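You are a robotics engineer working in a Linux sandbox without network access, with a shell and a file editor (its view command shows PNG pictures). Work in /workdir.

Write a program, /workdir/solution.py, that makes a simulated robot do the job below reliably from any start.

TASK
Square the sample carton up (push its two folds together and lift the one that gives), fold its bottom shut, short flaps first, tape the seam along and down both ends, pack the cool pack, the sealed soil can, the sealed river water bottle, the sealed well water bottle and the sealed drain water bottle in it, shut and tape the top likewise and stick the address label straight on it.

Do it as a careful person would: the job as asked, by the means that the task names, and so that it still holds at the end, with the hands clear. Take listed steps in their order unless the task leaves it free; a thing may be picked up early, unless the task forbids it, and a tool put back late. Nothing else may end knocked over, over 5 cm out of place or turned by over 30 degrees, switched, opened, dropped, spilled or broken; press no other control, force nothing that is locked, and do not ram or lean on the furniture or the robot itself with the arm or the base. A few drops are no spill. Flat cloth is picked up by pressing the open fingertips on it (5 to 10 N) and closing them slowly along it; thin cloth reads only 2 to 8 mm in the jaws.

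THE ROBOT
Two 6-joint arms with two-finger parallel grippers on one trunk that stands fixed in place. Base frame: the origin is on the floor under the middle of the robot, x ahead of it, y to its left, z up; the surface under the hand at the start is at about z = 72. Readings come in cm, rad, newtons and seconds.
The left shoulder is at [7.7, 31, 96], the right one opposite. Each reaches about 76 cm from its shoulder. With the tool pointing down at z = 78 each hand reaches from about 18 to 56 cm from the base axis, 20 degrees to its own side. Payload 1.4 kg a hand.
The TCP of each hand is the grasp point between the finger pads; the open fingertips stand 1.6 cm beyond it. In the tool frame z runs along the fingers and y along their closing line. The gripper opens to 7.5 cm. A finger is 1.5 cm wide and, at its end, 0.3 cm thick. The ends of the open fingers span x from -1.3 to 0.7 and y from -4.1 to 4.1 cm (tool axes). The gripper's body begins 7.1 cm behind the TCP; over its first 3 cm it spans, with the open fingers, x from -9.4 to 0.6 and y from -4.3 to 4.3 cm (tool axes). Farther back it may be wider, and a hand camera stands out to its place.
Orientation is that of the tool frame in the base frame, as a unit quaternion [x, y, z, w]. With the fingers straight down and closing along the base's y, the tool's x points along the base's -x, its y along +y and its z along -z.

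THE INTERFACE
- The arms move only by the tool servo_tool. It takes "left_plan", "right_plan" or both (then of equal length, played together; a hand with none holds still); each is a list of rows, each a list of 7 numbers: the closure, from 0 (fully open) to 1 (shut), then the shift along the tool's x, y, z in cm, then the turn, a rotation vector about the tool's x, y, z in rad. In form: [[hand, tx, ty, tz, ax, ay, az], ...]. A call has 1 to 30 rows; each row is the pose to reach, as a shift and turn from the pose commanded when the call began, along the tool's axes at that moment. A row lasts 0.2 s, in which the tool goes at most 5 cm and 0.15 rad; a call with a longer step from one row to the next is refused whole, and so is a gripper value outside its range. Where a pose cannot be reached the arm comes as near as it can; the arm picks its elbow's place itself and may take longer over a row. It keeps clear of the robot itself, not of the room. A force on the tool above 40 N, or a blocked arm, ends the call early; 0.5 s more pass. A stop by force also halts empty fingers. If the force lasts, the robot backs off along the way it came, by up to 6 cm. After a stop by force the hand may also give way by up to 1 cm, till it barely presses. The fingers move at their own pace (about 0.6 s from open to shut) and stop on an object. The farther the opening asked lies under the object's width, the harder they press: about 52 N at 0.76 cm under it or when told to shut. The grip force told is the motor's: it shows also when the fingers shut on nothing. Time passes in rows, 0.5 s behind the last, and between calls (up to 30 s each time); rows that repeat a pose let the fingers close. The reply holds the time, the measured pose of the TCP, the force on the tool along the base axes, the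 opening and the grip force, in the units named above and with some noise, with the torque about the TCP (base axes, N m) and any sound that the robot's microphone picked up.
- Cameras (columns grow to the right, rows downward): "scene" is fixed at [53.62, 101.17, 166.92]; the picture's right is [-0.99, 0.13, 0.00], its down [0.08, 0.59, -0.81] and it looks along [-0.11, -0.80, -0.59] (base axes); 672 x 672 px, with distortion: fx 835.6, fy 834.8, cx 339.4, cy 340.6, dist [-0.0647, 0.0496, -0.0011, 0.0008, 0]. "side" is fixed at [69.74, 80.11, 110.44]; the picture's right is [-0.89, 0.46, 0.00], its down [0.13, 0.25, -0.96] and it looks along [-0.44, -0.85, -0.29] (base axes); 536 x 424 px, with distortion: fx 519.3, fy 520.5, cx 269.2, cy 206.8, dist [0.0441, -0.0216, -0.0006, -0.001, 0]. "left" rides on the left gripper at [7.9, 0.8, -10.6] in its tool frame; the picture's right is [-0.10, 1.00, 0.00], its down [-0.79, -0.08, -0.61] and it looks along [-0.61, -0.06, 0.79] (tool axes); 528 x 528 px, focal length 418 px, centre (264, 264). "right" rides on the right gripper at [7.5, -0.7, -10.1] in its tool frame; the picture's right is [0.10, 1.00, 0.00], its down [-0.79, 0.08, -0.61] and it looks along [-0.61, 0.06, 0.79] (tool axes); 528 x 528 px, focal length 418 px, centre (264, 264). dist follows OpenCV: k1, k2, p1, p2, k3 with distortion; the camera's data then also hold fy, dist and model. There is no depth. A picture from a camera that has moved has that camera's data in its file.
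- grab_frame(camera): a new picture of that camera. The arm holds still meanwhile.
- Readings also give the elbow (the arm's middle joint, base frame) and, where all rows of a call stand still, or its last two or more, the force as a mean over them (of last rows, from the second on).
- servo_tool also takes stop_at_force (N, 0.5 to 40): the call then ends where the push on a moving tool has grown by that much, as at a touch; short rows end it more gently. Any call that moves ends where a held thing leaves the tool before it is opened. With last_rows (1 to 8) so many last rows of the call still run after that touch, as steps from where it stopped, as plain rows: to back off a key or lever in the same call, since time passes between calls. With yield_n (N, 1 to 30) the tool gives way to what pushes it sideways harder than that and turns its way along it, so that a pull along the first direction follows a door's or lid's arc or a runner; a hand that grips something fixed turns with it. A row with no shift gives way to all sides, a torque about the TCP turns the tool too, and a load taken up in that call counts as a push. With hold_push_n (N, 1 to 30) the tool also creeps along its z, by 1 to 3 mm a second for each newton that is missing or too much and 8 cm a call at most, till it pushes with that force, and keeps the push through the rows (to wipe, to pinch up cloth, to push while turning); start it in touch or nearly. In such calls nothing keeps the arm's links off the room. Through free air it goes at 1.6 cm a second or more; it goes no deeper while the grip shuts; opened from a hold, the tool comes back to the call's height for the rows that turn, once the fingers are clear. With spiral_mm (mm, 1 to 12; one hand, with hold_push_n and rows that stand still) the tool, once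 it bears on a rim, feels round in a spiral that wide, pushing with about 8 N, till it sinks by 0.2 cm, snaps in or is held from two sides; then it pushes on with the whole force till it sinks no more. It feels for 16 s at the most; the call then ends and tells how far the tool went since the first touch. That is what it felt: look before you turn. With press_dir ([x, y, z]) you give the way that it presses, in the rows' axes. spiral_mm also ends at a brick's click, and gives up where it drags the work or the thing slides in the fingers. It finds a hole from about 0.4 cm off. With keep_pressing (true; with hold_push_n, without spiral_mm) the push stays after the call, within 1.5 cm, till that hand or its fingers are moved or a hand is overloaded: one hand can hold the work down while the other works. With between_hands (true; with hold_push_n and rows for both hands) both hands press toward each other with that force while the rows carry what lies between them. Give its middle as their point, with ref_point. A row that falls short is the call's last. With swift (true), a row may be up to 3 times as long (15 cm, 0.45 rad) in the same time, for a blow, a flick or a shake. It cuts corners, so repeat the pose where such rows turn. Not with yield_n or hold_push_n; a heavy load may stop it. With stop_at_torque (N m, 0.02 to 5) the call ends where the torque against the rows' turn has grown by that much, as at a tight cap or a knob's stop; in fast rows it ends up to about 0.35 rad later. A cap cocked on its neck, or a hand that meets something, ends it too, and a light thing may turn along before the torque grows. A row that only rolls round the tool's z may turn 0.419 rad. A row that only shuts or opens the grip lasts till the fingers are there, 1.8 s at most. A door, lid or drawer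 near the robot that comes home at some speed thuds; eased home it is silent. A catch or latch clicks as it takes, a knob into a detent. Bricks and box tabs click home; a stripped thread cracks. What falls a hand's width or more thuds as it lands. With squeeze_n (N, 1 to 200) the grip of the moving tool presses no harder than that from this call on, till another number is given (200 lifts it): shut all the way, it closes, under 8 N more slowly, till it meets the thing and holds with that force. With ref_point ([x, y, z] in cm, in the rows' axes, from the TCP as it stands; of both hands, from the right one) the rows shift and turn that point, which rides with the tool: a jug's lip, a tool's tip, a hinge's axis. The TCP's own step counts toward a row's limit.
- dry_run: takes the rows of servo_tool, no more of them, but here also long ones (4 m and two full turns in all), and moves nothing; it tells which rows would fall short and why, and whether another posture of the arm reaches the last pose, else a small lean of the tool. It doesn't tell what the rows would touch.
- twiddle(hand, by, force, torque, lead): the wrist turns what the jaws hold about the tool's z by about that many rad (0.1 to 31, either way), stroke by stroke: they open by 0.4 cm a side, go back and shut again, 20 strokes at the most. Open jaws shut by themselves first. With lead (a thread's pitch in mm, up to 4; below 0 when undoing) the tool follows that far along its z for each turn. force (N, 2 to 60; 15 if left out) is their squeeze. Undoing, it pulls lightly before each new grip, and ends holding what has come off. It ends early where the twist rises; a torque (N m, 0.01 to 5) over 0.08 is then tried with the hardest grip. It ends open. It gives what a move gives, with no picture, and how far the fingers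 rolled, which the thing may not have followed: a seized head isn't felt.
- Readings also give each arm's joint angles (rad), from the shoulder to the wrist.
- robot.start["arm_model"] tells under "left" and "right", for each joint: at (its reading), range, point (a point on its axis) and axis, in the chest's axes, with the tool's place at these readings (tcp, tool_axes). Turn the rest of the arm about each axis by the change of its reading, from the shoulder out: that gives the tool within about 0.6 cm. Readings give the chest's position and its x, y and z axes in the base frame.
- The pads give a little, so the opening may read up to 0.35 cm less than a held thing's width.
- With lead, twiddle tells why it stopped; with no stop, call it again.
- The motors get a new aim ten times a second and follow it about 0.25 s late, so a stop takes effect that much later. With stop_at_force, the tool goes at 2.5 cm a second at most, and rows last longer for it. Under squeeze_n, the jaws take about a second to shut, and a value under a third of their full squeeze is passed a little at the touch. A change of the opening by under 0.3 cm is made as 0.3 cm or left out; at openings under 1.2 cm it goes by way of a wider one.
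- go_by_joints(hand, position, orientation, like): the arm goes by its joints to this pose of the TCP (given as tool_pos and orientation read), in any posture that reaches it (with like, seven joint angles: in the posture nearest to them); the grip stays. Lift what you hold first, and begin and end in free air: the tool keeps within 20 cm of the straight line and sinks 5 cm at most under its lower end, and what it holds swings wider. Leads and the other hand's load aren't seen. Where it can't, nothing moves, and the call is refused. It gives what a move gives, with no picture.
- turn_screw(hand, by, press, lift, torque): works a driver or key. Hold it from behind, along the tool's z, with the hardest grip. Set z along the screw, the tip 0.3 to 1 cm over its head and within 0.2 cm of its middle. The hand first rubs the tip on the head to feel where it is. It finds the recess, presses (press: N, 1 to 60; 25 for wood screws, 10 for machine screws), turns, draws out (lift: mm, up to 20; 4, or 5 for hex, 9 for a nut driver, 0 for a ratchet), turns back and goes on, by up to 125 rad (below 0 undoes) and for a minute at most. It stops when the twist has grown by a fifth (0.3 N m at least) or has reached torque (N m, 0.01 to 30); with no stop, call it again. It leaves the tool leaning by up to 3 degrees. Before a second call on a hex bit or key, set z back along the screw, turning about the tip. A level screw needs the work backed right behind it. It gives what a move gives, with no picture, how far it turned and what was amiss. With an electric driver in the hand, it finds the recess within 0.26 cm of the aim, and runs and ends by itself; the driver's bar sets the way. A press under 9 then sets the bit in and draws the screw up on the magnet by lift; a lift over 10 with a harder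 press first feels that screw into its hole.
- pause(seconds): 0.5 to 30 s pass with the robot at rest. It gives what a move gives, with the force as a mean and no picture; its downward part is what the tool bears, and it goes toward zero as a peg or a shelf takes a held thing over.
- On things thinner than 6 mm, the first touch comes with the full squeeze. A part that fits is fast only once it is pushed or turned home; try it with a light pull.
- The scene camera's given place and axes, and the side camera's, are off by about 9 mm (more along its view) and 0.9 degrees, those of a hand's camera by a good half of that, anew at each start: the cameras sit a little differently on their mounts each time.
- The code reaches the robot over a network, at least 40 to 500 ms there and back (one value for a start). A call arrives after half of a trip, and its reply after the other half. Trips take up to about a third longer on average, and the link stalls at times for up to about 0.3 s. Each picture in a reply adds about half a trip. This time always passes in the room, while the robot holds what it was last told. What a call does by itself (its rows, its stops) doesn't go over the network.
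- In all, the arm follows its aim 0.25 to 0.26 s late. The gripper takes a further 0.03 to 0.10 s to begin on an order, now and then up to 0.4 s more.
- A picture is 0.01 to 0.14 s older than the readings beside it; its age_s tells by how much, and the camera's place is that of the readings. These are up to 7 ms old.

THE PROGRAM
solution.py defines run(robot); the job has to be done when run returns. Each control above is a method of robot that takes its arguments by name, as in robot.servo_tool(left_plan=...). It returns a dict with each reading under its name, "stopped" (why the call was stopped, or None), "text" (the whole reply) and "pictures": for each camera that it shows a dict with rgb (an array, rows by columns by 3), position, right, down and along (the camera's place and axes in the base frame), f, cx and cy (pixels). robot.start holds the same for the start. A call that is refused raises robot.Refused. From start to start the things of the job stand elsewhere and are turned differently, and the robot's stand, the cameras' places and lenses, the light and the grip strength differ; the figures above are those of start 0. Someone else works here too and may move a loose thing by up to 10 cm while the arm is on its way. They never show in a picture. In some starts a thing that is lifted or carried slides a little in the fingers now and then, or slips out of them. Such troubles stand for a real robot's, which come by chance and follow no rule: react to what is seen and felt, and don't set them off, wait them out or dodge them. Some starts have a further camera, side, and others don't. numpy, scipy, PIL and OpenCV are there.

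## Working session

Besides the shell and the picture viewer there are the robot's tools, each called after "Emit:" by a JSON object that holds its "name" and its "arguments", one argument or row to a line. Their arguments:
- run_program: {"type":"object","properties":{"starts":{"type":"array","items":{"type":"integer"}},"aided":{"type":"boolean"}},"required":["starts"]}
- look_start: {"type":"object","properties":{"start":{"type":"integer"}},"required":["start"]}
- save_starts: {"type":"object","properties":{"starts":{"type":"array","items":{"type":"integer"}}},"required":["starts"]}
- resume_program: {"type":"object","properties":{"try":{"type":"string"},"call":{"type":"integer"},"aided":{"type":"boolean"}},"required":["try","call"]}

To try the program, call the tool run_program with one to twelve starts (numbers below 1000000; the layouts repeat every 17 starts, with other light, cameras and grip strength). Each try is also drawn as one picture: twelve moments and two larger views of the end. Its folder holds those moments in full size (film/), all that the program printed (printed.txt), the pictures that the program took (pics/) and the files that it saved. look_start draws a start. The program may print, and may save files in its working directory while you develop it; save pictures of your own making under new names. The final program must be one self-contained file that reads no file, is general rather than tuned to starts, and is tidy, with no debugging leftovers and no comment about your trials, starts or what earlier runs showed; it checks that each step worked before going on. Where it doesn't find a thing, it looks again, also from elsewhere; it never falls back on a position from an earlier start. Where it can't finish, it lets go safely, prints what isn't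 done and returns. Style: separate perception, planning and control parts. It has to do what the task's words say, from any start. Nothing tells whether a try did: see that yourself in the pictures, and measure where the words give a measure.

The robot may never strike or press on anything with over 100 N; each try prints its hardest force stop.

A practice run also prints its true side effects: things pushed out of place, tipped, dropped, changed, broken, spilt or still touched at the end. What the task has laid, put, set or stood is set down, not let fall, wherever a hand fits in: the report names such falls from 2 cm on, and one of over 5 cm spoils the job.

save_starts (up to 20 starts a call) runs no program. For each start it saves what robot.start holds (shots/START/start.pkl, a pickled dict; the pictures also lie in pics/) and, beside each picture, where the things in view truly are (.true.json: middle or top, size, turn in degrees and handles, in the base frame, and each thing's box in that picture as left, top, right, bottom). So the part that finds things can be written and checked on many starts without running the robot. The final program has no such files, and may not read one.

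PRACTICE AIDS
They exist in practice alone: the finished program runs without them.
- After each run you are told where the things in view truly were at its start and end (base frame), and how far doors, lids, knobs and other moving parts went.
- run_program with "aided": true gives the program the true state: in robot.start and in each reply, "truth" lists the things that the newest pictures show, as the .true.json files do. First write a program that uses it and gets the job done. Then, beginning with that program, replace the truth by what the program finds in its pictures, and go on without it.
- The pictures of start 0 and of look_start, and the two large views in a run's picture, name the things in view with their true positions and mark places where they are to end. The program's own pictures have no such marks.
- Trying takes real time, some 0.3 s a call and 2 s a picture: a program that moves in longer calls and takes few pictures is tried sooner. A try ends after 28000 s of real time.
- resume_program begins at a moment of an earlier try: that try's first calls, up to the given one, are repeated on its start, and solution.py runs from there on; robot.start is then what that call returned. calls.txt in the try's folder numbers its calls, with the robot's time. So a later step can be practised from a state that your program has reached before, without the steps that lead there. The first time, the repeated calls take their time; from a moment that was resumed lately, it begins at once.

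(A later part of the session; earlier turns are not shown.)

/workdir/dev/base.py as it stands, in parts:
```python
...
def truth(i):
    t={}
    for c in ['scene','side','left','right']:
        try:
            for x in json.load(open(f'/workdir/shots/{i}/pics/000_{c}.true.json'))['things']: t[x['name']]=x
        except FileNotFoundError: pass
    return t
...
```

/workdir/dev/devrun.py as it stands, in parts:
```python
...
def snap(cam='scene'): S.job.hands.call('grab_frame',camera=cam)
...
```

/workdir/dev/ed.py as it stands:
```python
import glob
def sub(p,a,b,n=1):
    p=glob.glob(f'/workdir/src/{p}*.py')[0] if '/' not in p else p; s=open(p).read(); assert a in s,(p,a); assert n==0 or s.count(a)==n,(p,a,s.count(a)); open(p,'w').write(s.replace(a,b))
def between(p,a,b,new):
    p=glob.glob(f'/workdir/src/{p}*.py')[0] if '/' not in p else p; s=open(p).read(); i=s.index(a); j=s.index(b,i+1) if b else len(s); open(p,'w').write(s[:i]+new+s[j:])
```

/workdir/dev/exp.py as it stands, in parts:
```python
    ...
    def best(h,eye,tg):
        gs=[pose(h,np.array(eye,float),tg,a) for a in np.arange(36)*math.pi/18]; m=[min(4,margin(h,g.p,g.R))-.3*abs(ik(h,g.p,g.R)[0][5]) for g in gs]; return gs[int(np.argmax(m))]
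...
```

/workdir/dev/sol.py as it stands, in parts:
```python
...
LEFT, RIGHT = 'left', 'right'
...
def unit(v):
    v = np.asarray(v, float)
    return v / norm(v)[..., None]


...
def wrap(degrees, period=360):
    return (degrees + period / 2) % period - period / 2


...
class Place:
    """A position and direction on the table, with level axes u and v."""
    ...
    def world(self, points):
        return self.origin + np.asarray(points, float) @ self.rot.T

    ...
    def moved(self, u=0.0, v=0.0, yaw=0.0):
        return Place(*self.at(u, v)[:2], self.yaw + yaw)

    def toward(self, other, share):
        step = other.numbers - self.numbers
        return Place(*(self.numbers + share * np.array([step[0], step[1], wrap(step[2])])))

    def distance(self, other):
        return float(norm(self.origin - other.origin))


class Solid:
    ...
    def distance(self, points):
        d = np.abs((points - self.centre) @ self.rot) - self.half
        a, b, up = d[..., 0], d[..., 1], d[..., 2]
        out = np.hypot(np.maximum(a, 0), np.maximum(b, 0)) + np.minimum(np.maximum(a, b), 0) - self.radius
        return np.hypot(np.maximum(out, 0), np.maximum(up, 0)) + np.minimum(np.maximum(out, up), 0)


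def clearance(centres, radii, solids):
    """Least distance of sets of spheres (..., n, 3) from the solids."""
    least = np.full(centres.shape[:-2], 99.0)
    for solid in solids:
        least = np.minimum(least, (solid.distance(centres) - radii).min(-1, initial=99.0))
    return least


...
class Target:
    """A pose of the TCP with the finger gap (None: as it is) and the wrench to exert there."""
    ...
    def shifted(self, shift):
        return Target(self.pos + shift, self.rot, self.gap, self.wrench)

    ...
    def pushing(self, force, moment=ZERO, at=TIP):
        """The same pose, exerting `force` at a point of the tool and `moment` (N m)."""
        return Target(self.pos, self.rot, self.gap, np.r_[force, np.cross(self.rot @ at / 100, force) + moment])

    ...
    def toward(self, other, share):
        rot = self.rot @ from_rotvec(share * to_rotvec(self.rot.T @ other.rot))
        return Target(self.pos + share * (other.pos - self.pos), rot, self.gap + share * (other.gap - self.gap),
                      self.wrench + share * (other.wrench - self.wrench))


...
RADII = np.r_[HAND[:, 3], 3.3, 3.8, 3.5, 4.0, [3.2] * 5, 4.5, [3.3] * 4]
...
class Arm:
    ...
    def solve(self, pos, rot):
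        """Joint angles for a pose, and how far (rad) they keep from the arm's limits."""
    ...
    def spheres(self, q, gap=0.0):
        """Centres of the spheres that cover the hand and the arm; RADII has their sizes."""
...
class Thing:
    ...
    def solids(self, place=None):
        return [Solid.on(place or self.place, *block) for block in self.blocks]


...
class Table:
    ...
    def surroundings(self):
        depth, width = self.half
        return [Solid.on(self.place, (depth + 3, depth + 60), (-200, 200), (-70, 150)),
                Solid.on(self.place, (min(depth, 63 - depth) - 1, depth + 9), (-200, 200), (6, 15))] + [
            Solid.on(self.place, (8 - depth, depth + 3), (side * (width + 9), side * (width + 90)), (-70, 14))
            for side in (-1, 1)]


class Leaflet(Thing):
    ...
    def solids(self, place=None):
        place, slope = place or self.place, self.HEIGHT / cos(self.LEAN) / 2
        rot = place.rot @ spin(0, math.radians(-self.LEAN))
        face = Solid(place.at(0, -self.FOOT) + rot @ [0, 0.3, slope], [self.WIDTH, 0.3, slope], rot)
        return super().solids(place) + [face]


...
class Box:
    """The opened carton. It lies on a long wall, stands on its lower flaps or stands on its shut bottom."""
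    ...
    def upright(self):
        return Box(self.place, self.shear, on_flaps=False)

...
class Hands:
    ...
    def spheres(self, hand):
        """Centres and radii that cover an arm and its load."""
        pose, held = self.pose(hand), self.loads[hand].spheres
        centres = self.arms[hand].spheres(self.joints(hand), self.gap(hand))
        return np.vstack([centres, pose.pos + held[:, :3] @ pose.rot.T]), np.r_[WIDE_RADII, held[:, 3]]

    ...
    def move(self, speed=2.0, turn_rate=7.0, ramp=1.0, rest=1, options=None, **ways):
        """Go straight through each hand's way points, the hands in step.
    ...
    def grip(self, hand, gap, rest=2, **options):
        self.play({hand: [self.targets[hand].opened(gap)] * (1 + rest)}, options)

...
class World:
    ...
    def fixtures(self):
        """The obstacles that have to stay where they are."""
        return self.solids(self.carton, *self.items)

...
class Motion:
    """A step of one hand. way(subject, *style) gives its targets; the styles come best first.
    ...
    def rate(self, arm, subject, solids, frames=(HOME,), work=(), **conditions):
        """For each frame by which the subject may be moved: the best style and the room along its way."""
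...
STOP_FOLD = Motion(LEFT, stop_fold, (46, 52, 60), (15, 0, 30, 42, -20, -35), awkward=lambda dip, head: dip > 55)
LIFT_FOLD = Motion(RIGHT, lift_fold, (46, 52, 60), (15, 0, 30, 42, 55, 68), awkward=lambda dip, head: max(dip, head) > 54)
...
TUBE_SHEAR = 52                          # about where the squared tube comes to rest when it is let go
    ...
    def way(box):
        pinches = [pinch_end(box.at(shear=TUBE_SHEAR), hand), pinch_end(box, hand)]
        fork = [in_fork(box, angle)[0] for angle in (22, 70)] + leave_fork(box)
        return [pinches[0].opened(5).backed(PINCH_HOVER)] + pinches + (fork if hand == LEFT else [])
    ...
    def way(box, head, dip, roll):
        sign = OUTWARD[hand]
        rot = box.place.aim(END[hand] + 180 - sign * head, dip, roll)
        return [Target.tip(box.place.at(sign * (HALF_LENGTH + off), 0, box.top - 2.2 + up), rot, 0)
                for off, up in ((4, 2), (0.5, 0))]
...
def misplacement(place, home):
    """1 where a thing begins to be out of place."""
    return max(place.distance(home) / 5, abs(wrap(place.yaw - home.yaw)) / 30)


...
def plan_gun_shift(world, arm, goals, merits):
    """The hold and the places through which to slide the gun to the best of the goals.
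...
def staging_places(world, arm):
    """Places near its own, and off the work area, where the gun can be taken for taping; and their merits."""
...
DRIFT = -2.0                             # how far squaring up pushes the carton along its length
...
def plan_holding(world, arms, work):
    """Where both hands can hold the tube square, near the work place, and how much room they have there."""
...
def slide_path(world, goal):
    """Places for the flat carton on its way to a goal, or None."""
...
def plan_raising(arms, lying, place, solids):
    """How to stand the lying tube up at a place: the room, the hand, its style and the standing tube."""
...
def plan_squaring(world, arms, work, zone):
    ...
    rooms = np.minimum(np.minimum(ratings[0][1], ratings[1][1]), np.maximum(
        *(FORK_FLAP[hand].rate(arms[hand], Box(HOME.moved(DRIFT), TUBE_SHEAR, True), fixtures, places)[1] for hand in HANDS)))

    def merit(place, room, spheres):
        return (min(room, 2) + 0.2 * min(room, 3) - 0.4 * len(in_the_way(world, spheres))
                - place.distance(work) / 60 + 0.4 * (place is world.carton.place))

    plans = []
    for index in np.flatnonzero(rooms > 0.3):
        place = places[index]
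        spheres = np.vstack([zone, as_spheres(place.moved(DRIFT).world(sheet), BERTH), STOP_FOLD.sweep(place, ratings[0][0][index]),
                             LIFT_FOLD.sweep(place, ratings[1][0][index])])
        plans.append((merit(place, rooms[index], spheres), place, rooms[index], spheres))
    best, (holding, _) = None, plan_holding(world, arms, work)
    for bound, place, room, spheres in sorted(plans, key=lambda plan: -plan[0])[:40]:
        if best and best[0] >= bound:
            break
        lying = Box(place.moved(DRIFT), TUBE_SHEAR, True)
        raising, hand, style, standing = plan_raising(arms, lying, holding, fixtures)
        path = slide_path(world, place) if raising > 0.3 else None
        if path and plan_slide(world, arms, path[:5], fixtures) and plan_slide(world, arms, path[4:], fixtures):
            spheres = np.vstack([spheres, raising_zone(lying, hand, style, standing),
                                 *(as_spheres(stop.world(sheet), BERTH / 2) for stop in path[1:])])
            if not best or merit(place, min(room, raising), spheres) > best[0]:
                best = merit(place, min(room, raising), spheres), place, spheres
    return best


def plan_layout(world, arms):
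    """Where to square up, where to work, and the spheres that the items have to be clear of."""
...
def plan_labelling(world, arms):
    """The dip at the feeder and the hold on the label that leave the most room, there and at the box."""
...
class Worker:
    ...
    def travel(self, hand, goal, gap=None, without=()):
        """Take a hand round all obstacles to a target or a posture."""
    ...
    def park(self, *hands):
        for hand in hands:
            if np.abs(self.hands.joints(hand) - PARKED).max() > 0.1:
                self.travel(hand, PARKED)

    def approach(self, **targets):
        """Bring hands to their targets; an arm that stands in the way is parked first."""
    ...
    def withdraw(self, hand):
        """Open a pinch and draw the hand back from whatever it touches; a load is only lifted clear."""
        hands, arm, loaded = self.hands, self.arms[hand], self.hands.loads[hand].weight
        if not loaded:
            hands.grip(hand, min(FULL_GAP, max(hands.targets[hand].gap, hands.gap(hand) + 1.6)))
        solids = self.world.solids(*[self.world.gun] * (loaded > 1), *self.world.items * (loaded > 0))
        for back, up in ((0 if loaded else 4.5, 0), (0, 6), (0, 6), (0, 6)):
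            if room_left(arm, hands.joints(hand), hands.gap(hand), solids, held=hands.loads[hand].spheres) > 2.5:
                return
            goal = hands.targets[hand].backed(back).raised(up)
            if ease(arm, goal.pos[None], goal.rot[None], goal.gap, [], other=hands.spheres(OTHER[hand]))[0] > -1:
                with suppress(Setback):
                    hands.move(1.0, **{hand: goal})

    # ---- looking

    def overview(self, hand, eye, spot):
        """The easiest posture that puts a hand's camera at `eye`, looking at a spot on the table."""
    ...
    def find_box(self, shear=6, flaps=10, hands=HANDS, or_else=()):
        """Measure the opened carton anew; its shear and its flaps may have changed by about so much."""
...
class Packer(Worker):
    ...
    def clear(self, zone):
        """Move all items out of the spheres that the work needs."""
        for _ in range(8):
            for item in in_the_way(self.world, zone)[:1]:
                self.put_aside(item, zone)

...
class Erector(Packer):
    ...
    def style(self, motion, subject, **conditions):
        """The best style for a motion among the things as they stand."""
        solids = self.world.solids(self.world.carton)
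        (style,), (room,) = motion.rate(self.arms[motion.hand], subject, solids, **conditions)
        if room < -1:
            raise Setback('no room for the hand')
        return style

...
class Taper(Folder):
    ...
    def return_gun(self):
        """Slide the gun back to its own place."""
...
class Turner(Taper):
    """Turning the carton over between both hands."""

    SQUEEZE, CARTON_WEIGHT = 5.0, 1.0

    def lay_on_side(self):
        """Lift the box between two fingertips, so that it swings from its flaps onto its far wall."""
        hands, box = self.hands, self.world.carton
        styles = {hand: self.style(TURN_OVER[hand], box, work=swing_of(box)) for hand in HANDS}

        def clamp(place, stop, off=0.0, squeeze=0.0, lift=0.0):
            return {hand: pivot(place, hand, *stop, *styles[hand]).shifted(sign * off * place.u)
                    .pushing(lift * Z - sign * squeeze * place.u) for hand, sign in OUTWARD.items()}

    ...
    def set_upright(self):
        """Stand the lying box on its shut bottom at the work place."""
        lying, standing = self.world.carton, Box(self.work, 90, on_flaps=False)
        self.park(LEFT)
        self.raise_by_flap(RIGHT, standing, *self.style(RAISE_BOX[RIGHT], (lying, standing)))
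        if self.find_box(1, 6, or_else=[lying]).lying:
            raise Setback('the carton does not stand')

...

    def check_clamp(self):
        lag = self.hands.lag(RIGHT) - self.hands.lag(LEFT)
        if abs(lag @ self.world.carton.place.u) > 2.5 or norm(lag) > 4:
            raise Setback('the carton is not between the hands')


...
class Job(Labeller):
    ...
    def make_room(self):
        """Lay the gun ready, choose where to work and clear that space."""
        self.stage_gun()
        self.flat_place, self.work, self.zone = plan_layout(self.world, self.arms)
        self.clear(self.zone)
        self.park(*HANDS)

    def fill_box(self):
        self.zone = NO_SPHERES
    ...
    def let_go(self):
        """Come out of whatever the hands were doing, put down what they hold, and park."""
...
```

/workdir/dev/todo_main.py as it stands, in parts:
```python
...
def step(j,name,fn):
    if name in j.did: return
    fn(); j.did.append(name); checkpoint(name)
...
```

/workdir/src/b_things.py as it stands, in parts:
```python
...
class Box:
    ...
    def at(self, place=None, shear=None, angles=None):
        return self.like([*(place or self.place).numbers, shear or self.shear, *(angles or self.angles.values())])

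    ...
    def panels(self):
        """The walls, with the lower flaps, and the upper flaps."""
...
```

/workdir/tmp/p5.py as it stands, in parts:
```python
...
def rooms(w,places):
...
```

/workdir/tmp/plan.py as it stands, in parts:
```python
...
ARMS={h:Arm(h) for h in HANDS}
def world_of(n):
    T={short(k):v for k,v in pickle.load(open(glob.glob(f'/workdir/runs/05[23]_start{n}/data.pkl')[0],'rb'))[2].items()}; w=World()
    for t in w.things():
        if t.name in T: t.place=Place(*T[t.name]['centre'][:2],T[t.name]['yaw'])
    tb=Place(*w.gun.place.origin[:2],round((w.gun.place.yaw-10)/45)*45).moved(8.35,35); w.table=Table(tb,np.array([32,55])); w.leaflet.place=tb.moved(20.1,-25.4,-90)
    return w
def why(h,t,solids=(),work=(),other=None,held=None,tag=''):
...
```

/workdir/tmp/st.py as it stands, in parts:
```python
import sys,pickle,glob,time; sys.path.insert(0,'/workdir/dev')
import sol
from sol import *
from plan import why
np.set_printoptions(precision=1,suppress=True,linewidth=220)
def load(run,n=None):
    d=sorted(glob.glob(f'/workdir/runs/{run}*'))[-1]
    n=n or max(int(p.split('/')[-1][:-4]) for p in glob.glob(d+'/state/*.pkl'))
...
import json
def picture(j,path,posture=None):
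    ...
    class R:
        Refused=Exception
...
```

View /workdir/tmp/z.png

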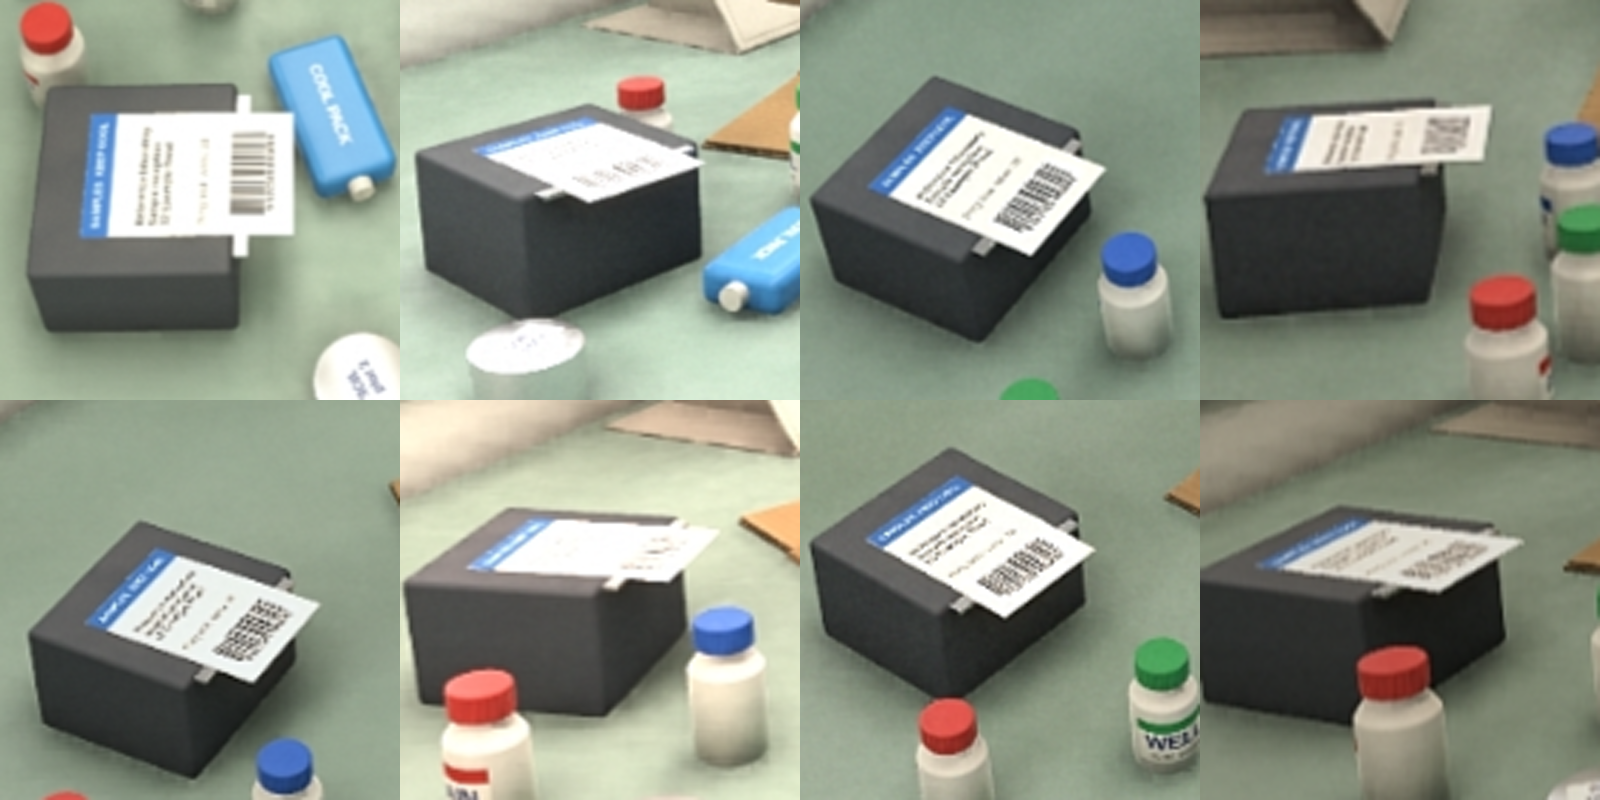

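```bash
cd /workdir/tmp; cat > d18.py <<'EOF'
from st import *
j,T=load('123_start18',103); w=j.world; F=Place(40,-16,-51).moved(-8)
for h,m,s in ((LEFT,STOP_FOLD,(52,42)),(RIGHT,LIFT_FOLD,(60,68)),(LEFT,STOP_FOLD,(46,15)),(RIGHT,LIFT_FOLD,(46,15))):
    print(h,s)
    for t in m.way(F,*s):
        S=j.arms[h].spheres(j.arms[h].solve(t.pos,t.rot)[0],t.gap)
        print({th.name:round(float(clearance(S,RADII,th.solids())),1) for th in (w.leaflet,w.feeder,w.gun)},round(float(clearance(S,RADII,w.table.surroundings())),1),end=''); why(h,t)
EOF
python3 d18.py; cat ../dev/todo.py; cat ../dev/devrun.py
```

```text
left (52, 42)
{'leaflet': 39.2, 'address label': 15.2, 'tape gun': 42.8} 41.3     {'ik': -0.0, 'trunk': -3.5, 'all': -3.5} [ 65.  21. 146. -11. 121. 118.]
{'leaflet': 37.5, 'address label': 14.0, 'tape gun': 41.9} 41.3     {'ik': 0.1, 'trunk': -4.1, 'all': -4.1} [ 64.  33. 144. -21. 120. 118.]
right (60, 68)
{'leaflet': 1.3, 'address label': 29.2, 'tape gun': 25.0} -0.1     {} [-13.  57.  69.  44.  61. -15.]
{'leaflet': 0.6, 'address label': 28.9, 'tape gun': 24.8} -0.7     {} [-13.  62.  70.  39.  61. -15.]
{'leaflet': 1.4, 'address label': 27.2, 'tape gun': 25.1} -0.1     {} [-11.  58.  78.  34.  62. -14.]
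{'leaflet': 10.1, 'address label': 22.8, 'tape gun': 26.2} 10.5     {} [-5. 34. 90. 43. 63. -7.]
{'leaflet': 21.0, 'address label': 16.6, 'tape gun': 27.0} 24.6     {} [ 13.  14. 116.  30.  68.  12.]
{'leaflet': 6.9, 'address label': 28.3, 'tape gun': 25.5} 3.0     {} [-11.  46.  67.  56.  62. -14.]
left (46, 15)
{'leaflet': 39.3, 'address label': 13.1, 'tape gun': 47.5} 39.1     {'trunk': -3.4, 'all': -3.4} [ 55.  25. 159. -47. 103.  96.]
{'leaflet': 38.4, 'address label': 12.1, 'tape gun': 46.6} 39.1     {'trunk': -4.6, 'table': 2.3, 'all': -4.6} [ 54.  40. 156. -58. 103.  96.]
right (46, 15)
{'leaflet': -1.4, 'address label': 26.3, 'tape gun': 23.2} -4.3     {'ik': -15.9} [-12.  90.  14. 106.  56. -53.]
{'leaflet': 0.3, 'address label': 26.1, 'tape gun': 22.9} -4.2     {'ik': -16.2} [-12.  94.  14. 102.  56. -53.]
{'leaflet': -0.2, 'address label': 25.1, 'tape gun': 23.1} -3.6     {'ik': -12.8} [-11.  94.  14. 101.  55. -51.]
{'leaflet': 5.1, 'address label': 22.8, 'tape gun': 24.3} 4.5     {'ik': -8.3} [ -6.  80.  14. 112.  53. -46.]
{'leaflet': 17.6, 'address label': 15.7, 'tape gun': 26.7} 16.7     {} [  8.  44.  78.  74.  48. -29.]
{'leaflet': 2.0, 'address label': 27.0, 'tape gun': 23.9} 2.0     {'ik': -14.5} [-11.  81.  14. 114.  55. -52.]
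from devrun import *
STOP=None
def things(j): print('   off',*[f'{t.name[:5]}{off(t)}' for t in j.world.things() if isinstance(t,Thing) and norm(np.nan_to_num(off(t))*[1,1,.2])>1.3])
_step,_fb,_find,_let=Job.take_step,Worker.find_box,Worker.find,Job.let_go
def take_step(j,name,step):
    S.watch=2<=j.steps_done<=11 and j.steps_done!=8; t=time.process_time()
    ok=_step(j,name,step)
    if j.steps_done==0: print({k[:5]:np.round(v,2).tolist() for k,v in j.scores.items()},j.residual)
    if j.steps_done==1 and ok: print('F',j.flat_place.moved(8).numbers,'W',j.work.numbers,'gun',j.world.gun.place.numbers,j.world.gun_home.numbers)
    if j.steps_done in (6,11) and ok: ends(j)
    if j.steps_done==12: print(j.hold,j.scores.get('peeled'))
    if j.steps_done==13: snap(); print(S.truth['address label'],j.world.carton.numbers)
    things(j); j.steps_done+=ok; checkpoint(f'{j.steps_done} {name} {"" if ok else "FAILED"} cpu={time.process_time()-t:.0f}'); j.steps_done-=ok
    if j.steps_done+1==STOP: raise Done
    return ok
def ends(j):
    b=j.world.carton; out=[]
    for hand,s in ((RIGHT,1),(LEFT,-1)):
        arm=j.arms[hand]; c=b.place.at(s*END_U,0,b.top-4); n=s*b.place.u
        q,seen,eyes=sample_views(arm,j.eyes.mount(hand),c[None],(18,30),j.world.solids(),j.hands.spheres(OTHER[hand]),3000)
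        x,y,_=np.moveaxis(image_points(arm,j.eyes.mount(hand),q,c[None]),-1,0)
        sc=unit(eyes-c)@n-3*((abs(x[:,0])>.4)|(y[:,0]<-.4)|(y[:,0]>-.1))
        j.travel(hand,q[sc.argmax()],FULL_GAP); p=j.eyes.take(hand); rgb=S.reply['pictures'][hand]['rgb']; j.park(hand)
        vv,hh=np.meshgrid(np.arange(-9,9,.05),np.arange(1,-11,-.05)); P=b.place.world(np.dstack([0*vv+s*END_U,s*vv,b.top+hh]))
        px=p.project(P); px=(px[0] if isinstance(px,tuple) else px).astype(np.float32)
        im=cv2.remap(np.ascontiguousarray(rgb[...,::-1]),px[...,0],px[...,1],cv2.INTER_LINEAR)
        for d in range(0,11): cv2.line(im,(0,20+20*d),(25 if d%5==0 else 12,20+20*d),(0,255,255),1)
        out.append(im)
    cv2.imwrite(f'ends{j.steps_done+1}.png',np.hstack(out))
def find_box(j,*a,**k):
    try: return _fb(j,*a,**k)
    finally:
        try: boxerr()
        except Exception as e: print('   box ?',e)
def find(j,t,*a,**k):
    try: return _find(j,t,*a,**k)
    finally: print('   find',t.name,t.place.numbers,'err',off(t),np.round(j.scores.get(t.name,0),2).tolist())
def let_go(j): snap(); return _let(j)
Job.take_step,Worker.find_box,Worker.find,Job.let_go=take_step,find_box,find,let_go
def main(j):
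    w=j.world
    if os.path.exists('/workdir/dev/once.py'): exec(open('/workdir/dev/once.py').read(),{**globals(),'j':j,'w':w,'hands':j.hands})
    j.run()
"""dev harness: logging, checkpoints, truth. dev/todo.py: RESUME=(try,call) or None; main(job)"""
import sys,os,glob,pickle,shutil,traceback,time
import sol
from sol import *
np.set_printoptions(precision=1,suppress=True,linewidth=200)
class Done(BaseException): pass
class S: n=0; truth={}; last={}; job=None; free=[]; pics=False; watch=False; shown={}; at=np.zeros(5)
short=lambda n:n.replace('sample ','').replace('sealed ','').replace('red ','').replace('carton leaflet','leaflet')
def note(r):
    if 'truth' in r: S.last={short(x['name']):x for x in r['truth']}; S.truth.update(S.last)
f=lambda v,n=1:','.join(f'{x:.{n}f}' for x in v)
def where():
    fr=[x for x in traceback.extract_stack() if x.filename.endswith(('sol.py','todo.py')) and x.name not in ('call','send','play','move','follow','grip','take','relax','settle','travel','main','<lambda>')]
    return f'{fr[-1].name}:{fr[-1].lineno}' if fr else 'todo'
_call,_send=Hands.call,Hands.send
def call(s,name,**k):
    S.n+=1; r=_call(s,name,**k); note(r); S.reply=r
    if name=='grab_frame' and S.pics: print(f'#{S.n} pic',k['camera'],where())
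    return r
def send(s,rows,opt):
    err=''
    try: _send(s,rows,opt)
    except Stopped as e: err='STOP '+str(e)[:90]; raise
    finally:
        out=[]
        for h,(_,_,g) in rows[-1].items():
            p=s.pose(h); out.append(f"{h[0].upper()} {f(g.point(),0)} e{f(p.point()-g.point())} a{np.degrees(norm(to_rotvec(p.rot@g.rot.T))):.0f} g{s.gap(h):.1f}"+(f' F{f(g.wrench[:3],0)}' if g.wrench.any() else ''))
            if not g.wrench.any() and not s.loads[h].weight and not err: S.free.append((h,s.arms[h].solve(*s.command[h])[0],s.read_joints(h),s.drag[h].copy(),where()))
            if h==RIGHT and s.loads[h].weight>3 and isinstance(S.job.world.carton,Box): b=S.job.world.carton; out.append('roller '+f(b.place.local(p.point(HELD_ROLLER))-b.top*Z)+roller_truth(b))
        x=[l[:110] for l in S.reply['text'].split('\n') if not l.startswith(('t:','stops so far','stopped in','left_','right_','chest','left joints allow','right joints allow','head pan'))]
        print(f'#{S.n}',where(),' | '.join(out),err,*x)
        if S.watch and 'carton' in S.last: flaps(True)
Hands.call,Hands.send=call,send
_take=Packer.take_item
def take_item(s,c): print('carry',c.item.name,c.hand,c.dip,c.shift,round(c.pick_head),c.foot,c.set_head,round(c.merit,1),c.final); return _take(s,c)
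Packer.take_item=take_item
mark=lambda r:[r['t']/20,*r['left_tool_pos'],*r['right_tool_pos'],*r['left_orientation'],*r['right_orientation']]
def lookup(r):
    best=(9e9,)
    for p in sorted(glob.glob('/workdir/runs/*/state/index.txt')):
        for l in open(p):
            n,*m=map(float,l.split()); d=norm(np.array(m)-mark(r))
            if d<best[0]+.002: best=d,p.replace('index.txt',f'{int(n)}.pkl'),int(n)
    print('resume',best); assert best[0]<6,best; return best[1:]
def checkpoint(tag=''):
    os.makedirs('state',exist_ok=True); h=S.job.hands; r,h.robot=h.robot,None; h.reading={k:v for k,v in h.reading.items() if k!='pictures'}
    pickle.dump((S.job.__dict__,S.truth,S.last),open(f'state/{S.n}.pkl','wb')); h.robot=r
    open('state/index.txt','a').write(' '.join(map(str,[S.n,*mark(h.reading)]))+'\n'); print(f'== checkpoint {S.n} {tag} t={h.reading["t"]:.0f}')
def snap(cam='scene'): S.job.hands.call('grab_frame',camera=cam)
def say(*a): print(*a); print(*a,file=S.out)
def off(thing):
    x=S.truth.get(thing.name)
    if x is None or thing.place is None: return np.full(3,np.nan)
    d=thing.place.numbers-[*x['centre'][:2],x['yaw']]; return np.r_[d[:2],wrap(d[2],thing.period) if thing.period else 0]
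def flaps(news=False):
    c=S.truth['carton']; s=f"   T {c['centre']} yaw {c['yaw']:.0f} tilt {c['tilt']}{'' if 'carton' in S.last else ' (old)'} |"
    for k,x in sorted(S.last.items()):
        if 'now' in x and k.startswith('carton'):
            w=k.split()[1:]; key=w[0][0].upper()+w[1][0]
            if not news or abs(S.shown.get(key,0)-x['now'])>1.5: s+=' '+key+f"={x['now']:.0f}"; S.shown[key]=x['now']
    now=np.r_[c['centre'],c['yaw']/4,c['tilt']/4]
    if not news or not s.endswith('|') or norm(now-S.at)>.35: print(s); S.at=now
def run(robot):
    for n in ('todo','sol'): shutil.copy(f'/workdir/dev/{n}.py',f'{n}_copy.py')
    S.out=sys.stdout; sys.stdout=open('log.txt','w',buffering=1)
    import todo
    try:
        cls=getattr(sol,'Job',Worker)
        if robot.start.get('t',1)>0.01:
            p,n=lookup(robot.start); d,S.truth,S.last=pickle.load(open(p,'rb'))
            S.job=cls.__new__(cls); S.job.__dict__.update(d); S.job.hands.robot=robot; S.n=n; c=S.job.world.carton; S.job.__dict__.setdefault('last_seen',c if c is S.job.world.flat else c.at())
        else: S.job=cls(robot); note(robot.start)
        todo.main(S.job)
    except Done: pass
    except Exception:
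        say('ABORT',''.join(traceback.format_exception(*sys.exc_info())[-3:])[-600:])
        try: snap()
        except Exception: pass
    finally:
        checkpoint('end'); pickle.dump(S.free,open('free.pkl','wb')); sys.stdout=S.out
def true_box(box):
    T=S.truth; c={k:np.array(T['carton'+k]['centre']) if 'carton'+k in S.last else None for k in ('',' back wall',' left wall',' right wall')}
    f,b,l,r=c.values(); yaw=T['carton']['yaw']
    if box.lying:
        sh=[x['now'] for k,x in S.last.items() if k in('carton left wall','carton right wall')]
        return np.array([*T['carton']['centre'][:2],yaw,sh[0] if sh else np.nan,0,0,0,0])
    mid=(f+b)/2 if f is not None and b is not None else (l+r)/2 if l is not None and r is not None else np.full(3,np.nan)
    yaw=box.place.yaw+wrap(yaw-box.place.yaw,180); sh=[x['now'] for k,x in S.last.items() if k in('carton left wall','carton right wall')]
    s=(bearing(b-f)-yaw)%180 if f is not None and b is not None else np.nan
    end='bottom' if box.on_flaps else 'top'; names=('right','back','left','front') if box.on_flaps else ('right','front','left','back')
    return np.array([*mid[:2],yaw,s]+[S.last.get(f'carton {n} {end} flap',{}).get('now',np.nan) for n in names])
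def boxerr(tag=''):
    b=S.job.world.carton; t=true_box(b); print('   box',tag,b.numbers,'err',b.numbers-t,S.job.scores.get('box'))

def roller_truth(b): return ''
```

```bash
cd /workdir/dev; cat > once.py <<'EOF'
P=w.feeder.place; best=None
for h in HANDS:
    M=Motion(h,lambda p,hd,dip,roll:[Target.tip(p.at(u,2.6,z),p.aim(180+hd,dip,roll),0) for u,z in ((8,9),(8,3.5),(2,3.5))],(0,30,-30,60,-60),(50,65,35),(0,60,-60))
    (s,),(r,)=M.rate(j.arms[h],P,w.solids(w.feeder)); say(h,s,r)
    if not best or r>best[0]: best=r,h,M.way(P,*s)
r,h,way=best; j.park(OTHER[h]); j.travel(h,way[0]); hands.move(**{h:way[1]})
t=way[1].shifted(-2*P.u); hands.move(CREEP,**{h:t})
for F in (2,4,6,8,11,14,18):
    hands.move(**{h:t.pushing(-F*P.u)}); snap(); say(F,hands.lag(h)@P.u,S.truth['address label']['centre'],S.truth['address label']['yaw'])
    if hands.lag(h)@P.u<-2: break
hands.move(**{h:[t,way[1],way[0]]}); snap()
raise Done
EOF
```

```text
(no output)
```

Emit:
{"name": "resume_program", "arguments": {
  "try": "123_start18",
  "call": 43,
  "aided": true
}}

```text
start 18: the program ran to its end; ended at 130 s after 17 calls; force stops 0; side effects: none; picture: runs/125_start18/film.png
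truly, at the start (base frame, cm): sample carton middle [25.0, -15.9, 72.2], turned -125.0 degrees; cool pack middle [39.7, 9.2, 73.2], turned 52.0 degrees; sample carton inside top [21.4, -13.4, 80.3], turned -125.0 degrees; sealed soil can middle [53.3, 19.9, 73.6], turned -119.0 degrees; sealed river water bottle middle [32.0, 12.6, 75.8], turned 25.0 degrees; sealed well water bottle middle [35.2, -3.2, 75.8], turned 62.0 degrees; sealed drain water bottle middle [46.5, -6.7, 75.8], turned 28.0 degrees; address label middle [50.0, 6.5, 79.5], turned -146.0 degrees; sample carton left top flap middle [34.2, -18.0, 72.8], turned to 0.0 degrees (shut 90.0, open 0.0); sample carton front top flap middle [32.6, -21.1, 72.2], turned to 0.0 degrees (shut 90.0, open 0.0); sample carton left wall middle [27.0, -13.0, 72.8], turned to 2.0 degrees (shut 90.0, open 0.0); sample carton back top flap middle [23.5, -34.3, 73.1], turned to 0.0 degrees (shut 90.0, open 0.0); sample carton left bottom flap middle [19.8, -8.1, 72.8], turned to 0.0 degrees (shut 90.0, open 0.0); sample carton back wall middle [15.9, -29.1, 73.1], turned to 178.0 degrees (shut 90.0, open 0.0); sample carton front bottom flap middle [17.5, -10.7, 72.2], turned to 0.0 degrees (shut 90.0, open 0.0); sample carton back bottom flap middle [8.4, -23.9, 73.1], turned to 0.0 degrees (shut 90.0, open 0.0)
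truly, at the end (base frame, cm): sample carton middle [25.0, -15.9, 72.2], turned -125.0 degrees; cool pack middle [39.7, 9.2, 73.2], turned 52.0 degrees; sample carton inside top [21.4, -13.4, 80.3], turned -125.0 degrees; sealed soil can middle [53.3, 19.9, 73.6], turned -119.0 degrees; sealed river water bottle middle [32.0, 12.6, 75.8], turned 25.0 degrees; sealed well water bottle middle [35.2, -3.2, 75.8], turned 62.0 degrees; sealed drain water bottle middle [46.5, -6.7, 75.8], turned 28.0 degrees; address label middle [53.3, 9.3, 79.5], turned -163.0 degrees; label feeder middle [54.1, 6.9, 75.7], turned -163.0 degrees; sample carton left top flap middle [34.2, -18.0, 72.8], turned to 0.0 degrees (shut 90.0, open 0.0); sample carton left wall middle [27.0, -13.0, 72.8], turned to 2.0 degrees (shut 90.0, open 0.0); sample carton front top flap middle [32.6, -21.1, 72.2], turned to 0.0 degrees (shut 90.0, open 0.0); sample carton left bottom flap middle [19.8, -8.1, 72.8], turned to 0.0 degrees (shut 90.0, open 0.0); sample carton front bottom flap middle [17.5, -10.7, 72.2], turned to 0.0 degrees (shut 90.0, open 0.0); sample carton back top flap middle [23.5, -34.3, 73.1], turned to 0.0 degrees (shut 90.0, open 0.0); sample carton back wall middle [15.9, -29.1, 73.1], turned to 178.0 degrees (shut 90.0, open 0.0)
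truly, parts that move: sample carton left top flap turns from 90 (shut) to 0 (open) degrees: 0 at the start, 0 to 0 on the way, 0 at the end; sample carton front top flap turns from 90 (shut) to 0 (open) degrees: 0 at the start, 0 to 0 on the way, 0 at the end; sample carton left wall turns from 90 (shut) to 0 (open) degrees: 2 at the start, 2 to 2 on the way, 2 at the end; sample carton back top flap turns from 90 (shut) to 0 (open) degrees: 0 at the start, 0 to 0 on the way, 0 at the end; sample carton left bottom flap turns from 90 (shut) to 0 (open) degrees: 0 at the start, 0 to 0 on the way, 0 at the end; sample carton back wall turns from 90 (shut) to 0 (open) degrees: 178 at the start, 178 to 178 on the way, 178 at the end; sample carton front bottom flap turns from 90 (shut) to 0 (open) degrees: 0 at the start, 0 to 0 on the way, 0 at the end; sample carton back bottom flap turns from 90 (shut) to 0 (open) degrees: 0 at the start, 0 to 0 on the way, 0 at the end
left (-30, 65, -60) 3.5298885840003025
right (-30, 65, -60) 3.529888584000305
2 1.8780604977641007 [50.0, 6.5, 79.5] -146.0
4 1.9070897682854342 [50.0, 6.5, 79.5] -146.0
6 1.9106233448225458 [50.0, 6.5, 79.5] -146.0
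8 1.9400354820364016 [50.0, 6.5, 79.5] -146.0
11 -0.9087470450125015 [51.9, 7.9, 79.5] -153.0
14 -3.2633752101277094 [53.3, 9.3, 79.5] -163.0
```

```bash
cd /workdir/dev; rm once.py; python3 - <<'EOF'
from ed import *
sub('g_layout',"    for index in np.flatnonzero(rooms > 0.3):\n        place = places[index]","    for index in np.flatnonzero(rooms > -0.6):\n        place = places[index]")
sub('g_layout',"path = slide_path(world, place) if raising > 0.3 else None","path = slide_path(world, place) if raising > -0.6 else None")
EOF
./build; cd ../tmp; cat > p6.py <<'EOF'
from plan import *
from p5 import rooms
for a in sys.argv[1:]:
    n,push=map(float,(a+':0').split(':')[:2]); n=int(n)
    w=world_of(n); w.gun_home=w.gun.place; arm=ARMS[RIGHT]; w.leaflet.place=w.leaflet.place.moved(-1,-.3)
    try: w.gun.place=plan_gun_shift(w,arm,*staging_places(w,arm))[1][-1]
    except Exception as e: print('nogun',end=' ')
    P=w.feeder.place; w.feeder.place=P.moved(push*np.sign((P.origin-[38,-14,72])@P.u)); w.items=[]
    t0=time.time()
    try:
        F,W,zone=plan_layout(w,ARMS); L=Box(F.moved(DRIFT),TUBE_SHEAR,True); H=plan_holding(w,ARMS,W); r=plan_raising(ARMS,L,H[0],w.fixtures()); R=rooms(w,[W]); K=sorted(R,key=lambda k:R[k][0])[:3]
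        w.carton=Box(W,90).upright(); w.carton.angles=dict.fromkeys(SIDES,90.); lab=plan_labelling(w,ARMS)
        print(a,'t%.0f'%(time.time()-t0),'W',W.numbers,*['%s %.1f'%(k,R[k][0]) for k in K],'| F',F.moved(8).numbers,[(m.rate(ARMS[m.hand],F,w.fixtures())[0][0],round(m.rate(ARMS[m.hand],F,w.fixtures())[1][0],1).item()) for m in (STOP_FOLD,LIFT_FOLD)],'up %.1f'%r[0],'lab %.1f'%lab[1],flush=True)
    except Setback as e: print(a,e,flush=True)
EOF
(python3 p6.py 1 1:4 3 3:4 5 5:4 0 2 4 6 7 > a.txt &  python3 p6.py 16 16:4 11 11:4 13 13:4 8 9 10 12 14 15 > b.txt; wait); cat a.txt b.txt
```

```text
1 t11 W [ 44. -16. -60.] in 0.7 fix 1.2 pin 1.4 | F [ 38.5 -14.  -57. ] [((46, -35), 0.4), ((60, 68), 0.8)] up 0.7 lab 3.7
1:4 t17 W [ 44. -16. -60.] in 0.7 pin 1.4 bR 1.6 | F [ 41.5 -14.  -63. ] [((52, -20), 1.8), ((60, 68), 0.8)] up 1.4 lab 3.7
3 t14 W [ 40. -20. -60.] tp -0.1 bR -0.1 bR' 1.3 | F [  43.    6. -111.] [((46, 42), 1.4), ((52, 30), 3.2)] up 1.4 lab 3.2
3:4 t25 W [ 44. -16. -60.] in 0.7 fix 1.0 pin 1.4 | F [  41.5   -2.  -117. ] [((52, 42), 2.4), ((52, 0), 1.6)] up 1.5 lab 3.2
5 t19 W [ 44. -16. -60.] in 0.7 pin 1.4 bR 1.6 | F [ 43. -14. -69.] [((52, 30), 3.2), ((60, 68), 0.8)] up 1.5 lab 3.8
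5:4 t58 W [ 44. -16. -60.] in 0.7 pin 1.4 bR 1.6 | F [ 44.5  -8.  -81. ] [((52, 30), 3.2), ((52, 42), 1.8)] up 1.5 lab 3.2
0 t31 W [ 44. -18. -60.] in 0.9 pin 1.4 fL 1.8 | F [  43.    0. -111.] [((52, 42), 3.3), ((52, 30), 3.2)] up 1.5 lab 3.7
2 t43 W [ 44. -18. -60.] in 0.9 pin 1.4 bR 1.7 | F [  43.  -18. -105.] [((52, 30), 3.2), ((52, 42), 2.8)] up 2.1 lab 3.7
4 t33 W [ 44. -16. -60.] in 0.7 bR 0.8 pin 1.4 | F [  43.  -14. -111.] [((52, 30), 3.2), ((52, 42), 3.1)] up 2.7 lab 3.7
6 t26 W [ 44. -18. -60.] in 0.9 pin 1.4 bR 1.4 | F [  43.  -16. -111.] [((52, 30), 3.2), ((52, 15), 2.8)] up 3.0 lab -1.0
7 t60 W [ 42. -10. -60.] tp 0.5 in 0.9 pin 0.9 | F [  43.    4. -111.] [((52, 15), 2.7), ((52, 30), 3.2)] up 2.8 lab 3.7
16 t12 W [ 40. -20. -60.] tp -0.1 hold 1.5 fix 1.7 | F [  41.5   -8.  -117. ] [((52, 42), 2.9), ((52, 0), 1.6)] up 1.5 lab 3.2
16:4 t20 W [ 42. -16. -60.] tp 0.5 fix 1.6 in 1.7 | F [  41.5   -8.  -111. ] [((52, 42), 3.4), ((52, 15), 2.8)] up 1.5 lab 3.2
11 t21 W [ 44. -18. -60.] in 0.9 pin 1.4 bR 1.7 | F [ 40. -10. -57.] [((52, -35), 1.5), ((46, 68), 0.8)] up 1.4 lab 3.4
11:4 no room to work in
13 t57 W [ 44. -16. -60.] in 0.7 bR 0.8 fix 1.3 | F [  41.5  -10.  -111. ] [((52, 30), 3.2), ((52, 15), 2.8)] up 1.5 lab 2.8
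13:4 t62 W [ 44. -16. -60.] in 0.7 bR 0.8 pin 1.4 | F [  43.   -8. -105.] [((52, 30), 3.2), ((52, 30), 3.2)] up 1.5 lab 3.2
8 t32 W [ 44. -18. -60.] in 0.9 pin 1.4 fL 1.8 | F [  43.    0. -111.] [((52, 42), 3.3), ((52, 30), 3.2)] up 1.5 lab 3.7
9 t20 W [ 44. -14. -60.] in 0.5 pin 1.0 tp 1.6 | F [  43.   -8. -111.] [((52, 30), 3.2), ((52, 30), 3.2)] up 3.0 lab 3.7
nogun 10 t56 W [ 42. -10. -60.] tp 0.5 tR' 0.8 in 0.9 | F [  43.    0. -117.] [((52, 30), 3.2), ((52, 0), 2.4)] up 1.8 lab 3.8
nogun 12 t67 W [ 42. -10. -60.] tp 0.5 tR' 0.8 in 0.9 | F [  43.    4. -111.] [((52, 30), 3.2), ((52, 30), 3.2)] up 2.6 lab 3.7
14 t61 W [ 44. -18. -60.] in 0.9 pin 1.4 bR 1.4 | F [ 44.5 -12.  -99. ] [((52, 30), 3.2), ((52, 42), 2.5)] up 2.0 lab 3.7
15 t42 W [ 44. -18. -60.] in 0.9 pin 1.4 fL 1.8 | F [  43.  -26. -105.] [((52, 30), 3.2), ((52, 30), 3.2)] up 3.0 lab 3.7
```

```bash
cd /workdir/dev; python3 - <<'EOF'
from ed import *
sub('o_',"Box(self.work, 90, on_flaps=False)\n        self.park(LEFT)","Box(self.work.moved(v=self.LAG), 90, on_flaps=False)\n        self.park(LEFT)")
sub('o_',"    SQUEEZE, CARTON_WEIGHT = 5.0, 1.0\n","    SQUEEZE, CARTON_WEIGHT = 5.0, 1.0\n    LAG = 1.5                            # how far the foot of the box trails the hand that sets it down\n")
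sub('o_',"    def check_clamp(self):",'''    def centre_box(self):
        """Slide the upright box back to the work place, between a fingertip on each end wall."""
        hands = self.hands
        for _ in range(3):
            box = self.world.carton
            off = max(box.place.distance(self.work) / 2.2, abs(wrap(box.place.yaw - self.work.yaw)) / 7)
            if off < 1:
                return
            goal = box.at(box.place.toward(self.work, min(1, 2.5 / off)))
            styles = {hand: self.style(BACK_WALL[hand], box, work=box.panels()) for hand in HANDS}

            def clamp(at, index, squeeze=0.0, drag=ZERO):
                return {hand: BACK_WALL[hand].way(at, *styles[hand])[index].pushing(drag - sign * squeeze * at.place.u)
                        for hand, sign in OUTWARD.items()}

            weight = self.CARTON_WEIGHT + sum(item.weight for item in self.world.packed)
            self.approach(**clamp(box, 0))
            hands.move(0.6, **clamp(box, 1))
            hands.move(ramp=0.7, **clamp(box, 1, self.SQUEEZE))
            self.check_clamp()
            self.world.carton = goal
            hands.move(0.5, 2, **clamp(goal, 1, self.SQUEEZE, 0.3 * weight * unit(goal.place.origin - box.place.origin + 1e-6)))
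            hands.move(1.0, ramp=0.7, **{hand: [clamp(goal, 1)[hand], clamp(goal, 0)[hand]] for hand in HANDS})
            self.find_box(1, 3)

    def check_clamp(self):''')
sub('j_',"""        if not loaded:
            hands.grip(hand, min(FULL_GAP, max(hands.targets[hand].gap, hands.gap(hand) + 1.6)))
""","""        if not loaded:
            with suppress(Stopped):
                hands.grip(hand, min(FULL_GAP, max(hands.targets[hand].gap, hands.gap(hand) + 1.6)))
""")
sub('z_',"""                    self.clear(self.zone)
                step()""","""                    self.clear(self.zone)
                if self.world.label_waiting and self.world.carton is not self.world.flat and self.world.carton.is_upright():
                    self.centre_box()
                step()""")
sub('z_',"""        with suppress(Setback):
            self.let_go()
        left =""","""        with suppress(Setback):
            self.let_go()
            if self.world.gun_home and misplacement(self.world.gun.place, self.world.gun_home) > 0.9:
                self.return_gun()
                self.park(RIGHT)
        left =""")
EOF
grep -n "class Box" -A48 ../src/b_things.py; cat ../src/p_label.py
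```

```text
187:class Box:
188-    """The opened carton. It lies on a long wall, stands on its lower flaps or stands on its shut bottom."""
189-
190-    name = 'carton'
191-
192-    def __init__(self, place, shear, lying=False, on_flaps=True):
193-        self.place, self.shear, self.lying, self.on_flaps = place, shear, lying, on_flaps
194-        self.angles = dict.fromkeys(SIDES, 0.0)                     # of the upper flaps; 90 is shut
195-
196-    @property
197-    def middle(self):
198-        """The height of the walls' middle."""
199-        return FLAT_SIDE if self.on_flaps else LONG_HINGE + BOARD / 2
200-
201-    @property
202-    def top(self):
203-        """The height of the upper face when it is shut."""
204-        return self.middle + LONG_HINGE + BOARD / 2
205-
206-    @property
207-    def numbers(self):
208-        return np.array([*self.place.numbers, self.shear, *self.angles.values()])
209-
210-    def like(self, numbers):
211-        box = Box(Place(*numbers[:3]), numbers[3], self.lying, self.on_flaps)
212-        box.angles = dict(zip(SIDES, numbers[4:]))
213-        return box
214-
215-    def at(self, place=None, shear=None, angles=None):
216-        return self.like([*(place or self.place).numbers, shear or self.shear, *(angles or self.angles.values())])
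217-
218-    def upright(self):
219-        return Box(self.place, self.shear, on_flaps=False)
220-
221-    def panels(self):
222-        """The walls, with the lower flaps, and the upper flaps."""
223-        a, b, panels = HALF_LENGTH * X, HALF_WIDTH * heading(self.shear), []
224-        for side, middle, along in zip(SIDES, (a, b, -a, -b), (b, -a, -b, a)):
225-            hinge, out, angle = LONG_HINGE if side % 180 else SHORT_HINGE, np.cross(unit(along), Z), self.angles[side]
226-            panels += [panel(middle, along, out, Z, -hinge - (FLAP if self.on_flaps else BOARD / 2), hinge),
227-                       panel(middle + hinge * Z, along - 0.35 * unit(along), cos(angle) * out + sin(angle) * Z,
228-                             cos(angle) * Z - sin(angle) * out, 0, FLAP)]
229-        if not self.on_flaps:
230-            panels.append(panel(-LONG_HINGE * Z, a, Z, Y, -HALF_WIDTH, HALF_WIDTH))
231-        rot = self.place.rot @ spin(0, math.pi / 2 * self.lying)
232-        centre = self.place.origin + (rot @ b + BOARD / 2 * Z if self.lying else self.middle * Z)
233-        return [Solid(centre + rot @ solid.centre, solid.half, rot @ solid.rot) for solid in panels]
234-
235-    def pieces(self):


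class Labeller(Turner):
    """Taking the label off its feeder and sticking it on the box."""

    hold = None                          # how the label lies in the left hand

    def label_on_feeder(self):
        return self.search_near(self.world.feeder, [self.eyes.take(name) for name in ('scene', LEFT)], 3, 8)[1]

    def take_label(self):
        hands, feeder = self.hands, self.world.feeder
        self.find(feeder)
        (dip, self.hold), room = plan_labelling(self.world, self.arms)
        if room < -1.5:
            raise Setback('no room to take the label')
        self.approach(left=peel_label(feeder.place, dip, *self.hold)[0])
        feeder.place = self.confirm(feeder, LEFT)
        hover, grip, *away = peel_label(feeder.place, dip, *self.hold)
        for target in (hover, grip):
            hands.move(0.8, left=target)
            hands.settle(LEFT, within=0.3)
        hands.grip(LEFT, 0)
        hands.move(0.8, left=away)
        self.scores['peeled'] = self.label_on_feeder()
        if self.scores['peeled'] > 0.6:
            raise Setback('the label is still on its feeder')
        hands.loads[LEFT], self.world.label_waiting = label_load(*self.hold), False

    def dab(self, target, force):
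        hands, now = self.hands, self.hands.targets[RIGHT].slack()
        hands.move(1.2, ramp=2, right=[now, now.raised(2.5), target.raised(2.5), target.raised(1.5)])
        hands.move(CREEP, ramp=0.8, right=[target, target.pushing(-force * Z)])

    def lay_label(self):
        """Lay the label down from its far end, pin it and draw the fingers out."""
        hands, hold, box = self.hands, self.hold, self.find_box(1, 1, (RIGHT,))
        above, high, low, out = lay_label(box, *hold)
        there = self.arms[LEFT].spheres(self.arms[LEFT].solve(low.pos, low.rot)[0], 1), WIDE_RADII
        far, middle, _ = self.way(DAB_LABEL, box, other=there)
        self.approach(left=above)
        self.confirm_box(LEFT)
        hands.move(1.0, left=high)
        hands.settle(LEFT, within=0.3)
        hands.loads[LEFT] = Load()
        hands.move(0.5, left=[laying_label(box, angle, *hold) for angle in (38, 30)])
        self.travel(RIGHT, far.raised(6))
        self.dab(far, 8)
        hands.move(0.5, left=[laying_label(box, angle, *hold).pushing(-2 * box.place.u) for angle in (22, 14, 7)])
        self.dab(middle, 13)
        hands.relax(LEFT)
        hands.grip(LEFT, 0.9)
        hands.move(0.5, left=out.opened(0.9))
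        hands.move(1.2, ramp=2, left=out.opened(0.9).raised(8), right=[middle, middle.raised(4)])

    def stick_label(self):
        """Lay the label on the box and dab it down along its length."""
        if self.hands.loads[LEFT].weight:
            self.lay_label()
        self.park(LEFT)
        spots = self.way(DAB_LABEL, self.world.carton)
        self.travel(RIGHT, spots[1].raised(4))
        for spot in spots[::-1]:
            self.dab(spot, 10)
        self.hands.move(1.2, ramp=2, right=[spots[0], spots[0].raised(8)])
```

```bash
cd /workdir/dev; python3 - <<'EOF'
from ed import *
sub('z_',"""                if self.world.label_waiting and self.world.carton is not self.world.flat and self.world.carton.is_upright():
""","""                if self.steps_done > 7 and self.world.label_waiting and attempt < 2:
""")
sub('o_',"            if off < 1:\n                return\n","            if off < 1 or box.lying or box.on_flaps:\n                return\n")
EOF
./build; python3 -c "import sol"; cat summ
```

```text
#!/bin/bash
# summary of runs: checkpoints, setbacks, aborts
for d in /workdir/runs/$1*; do echo "--- $(basename $d): $(grep '^== ' $d/log.txt | awk '{printf "%s@%s ", $4, $3}')"; grep -h "Setback\|Trying\|ABORT\|Error\|MOVED\|Not done\|labelled\|thud\|FAILED" $d/log.txt | cut -c1-${2:-150}; done
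```

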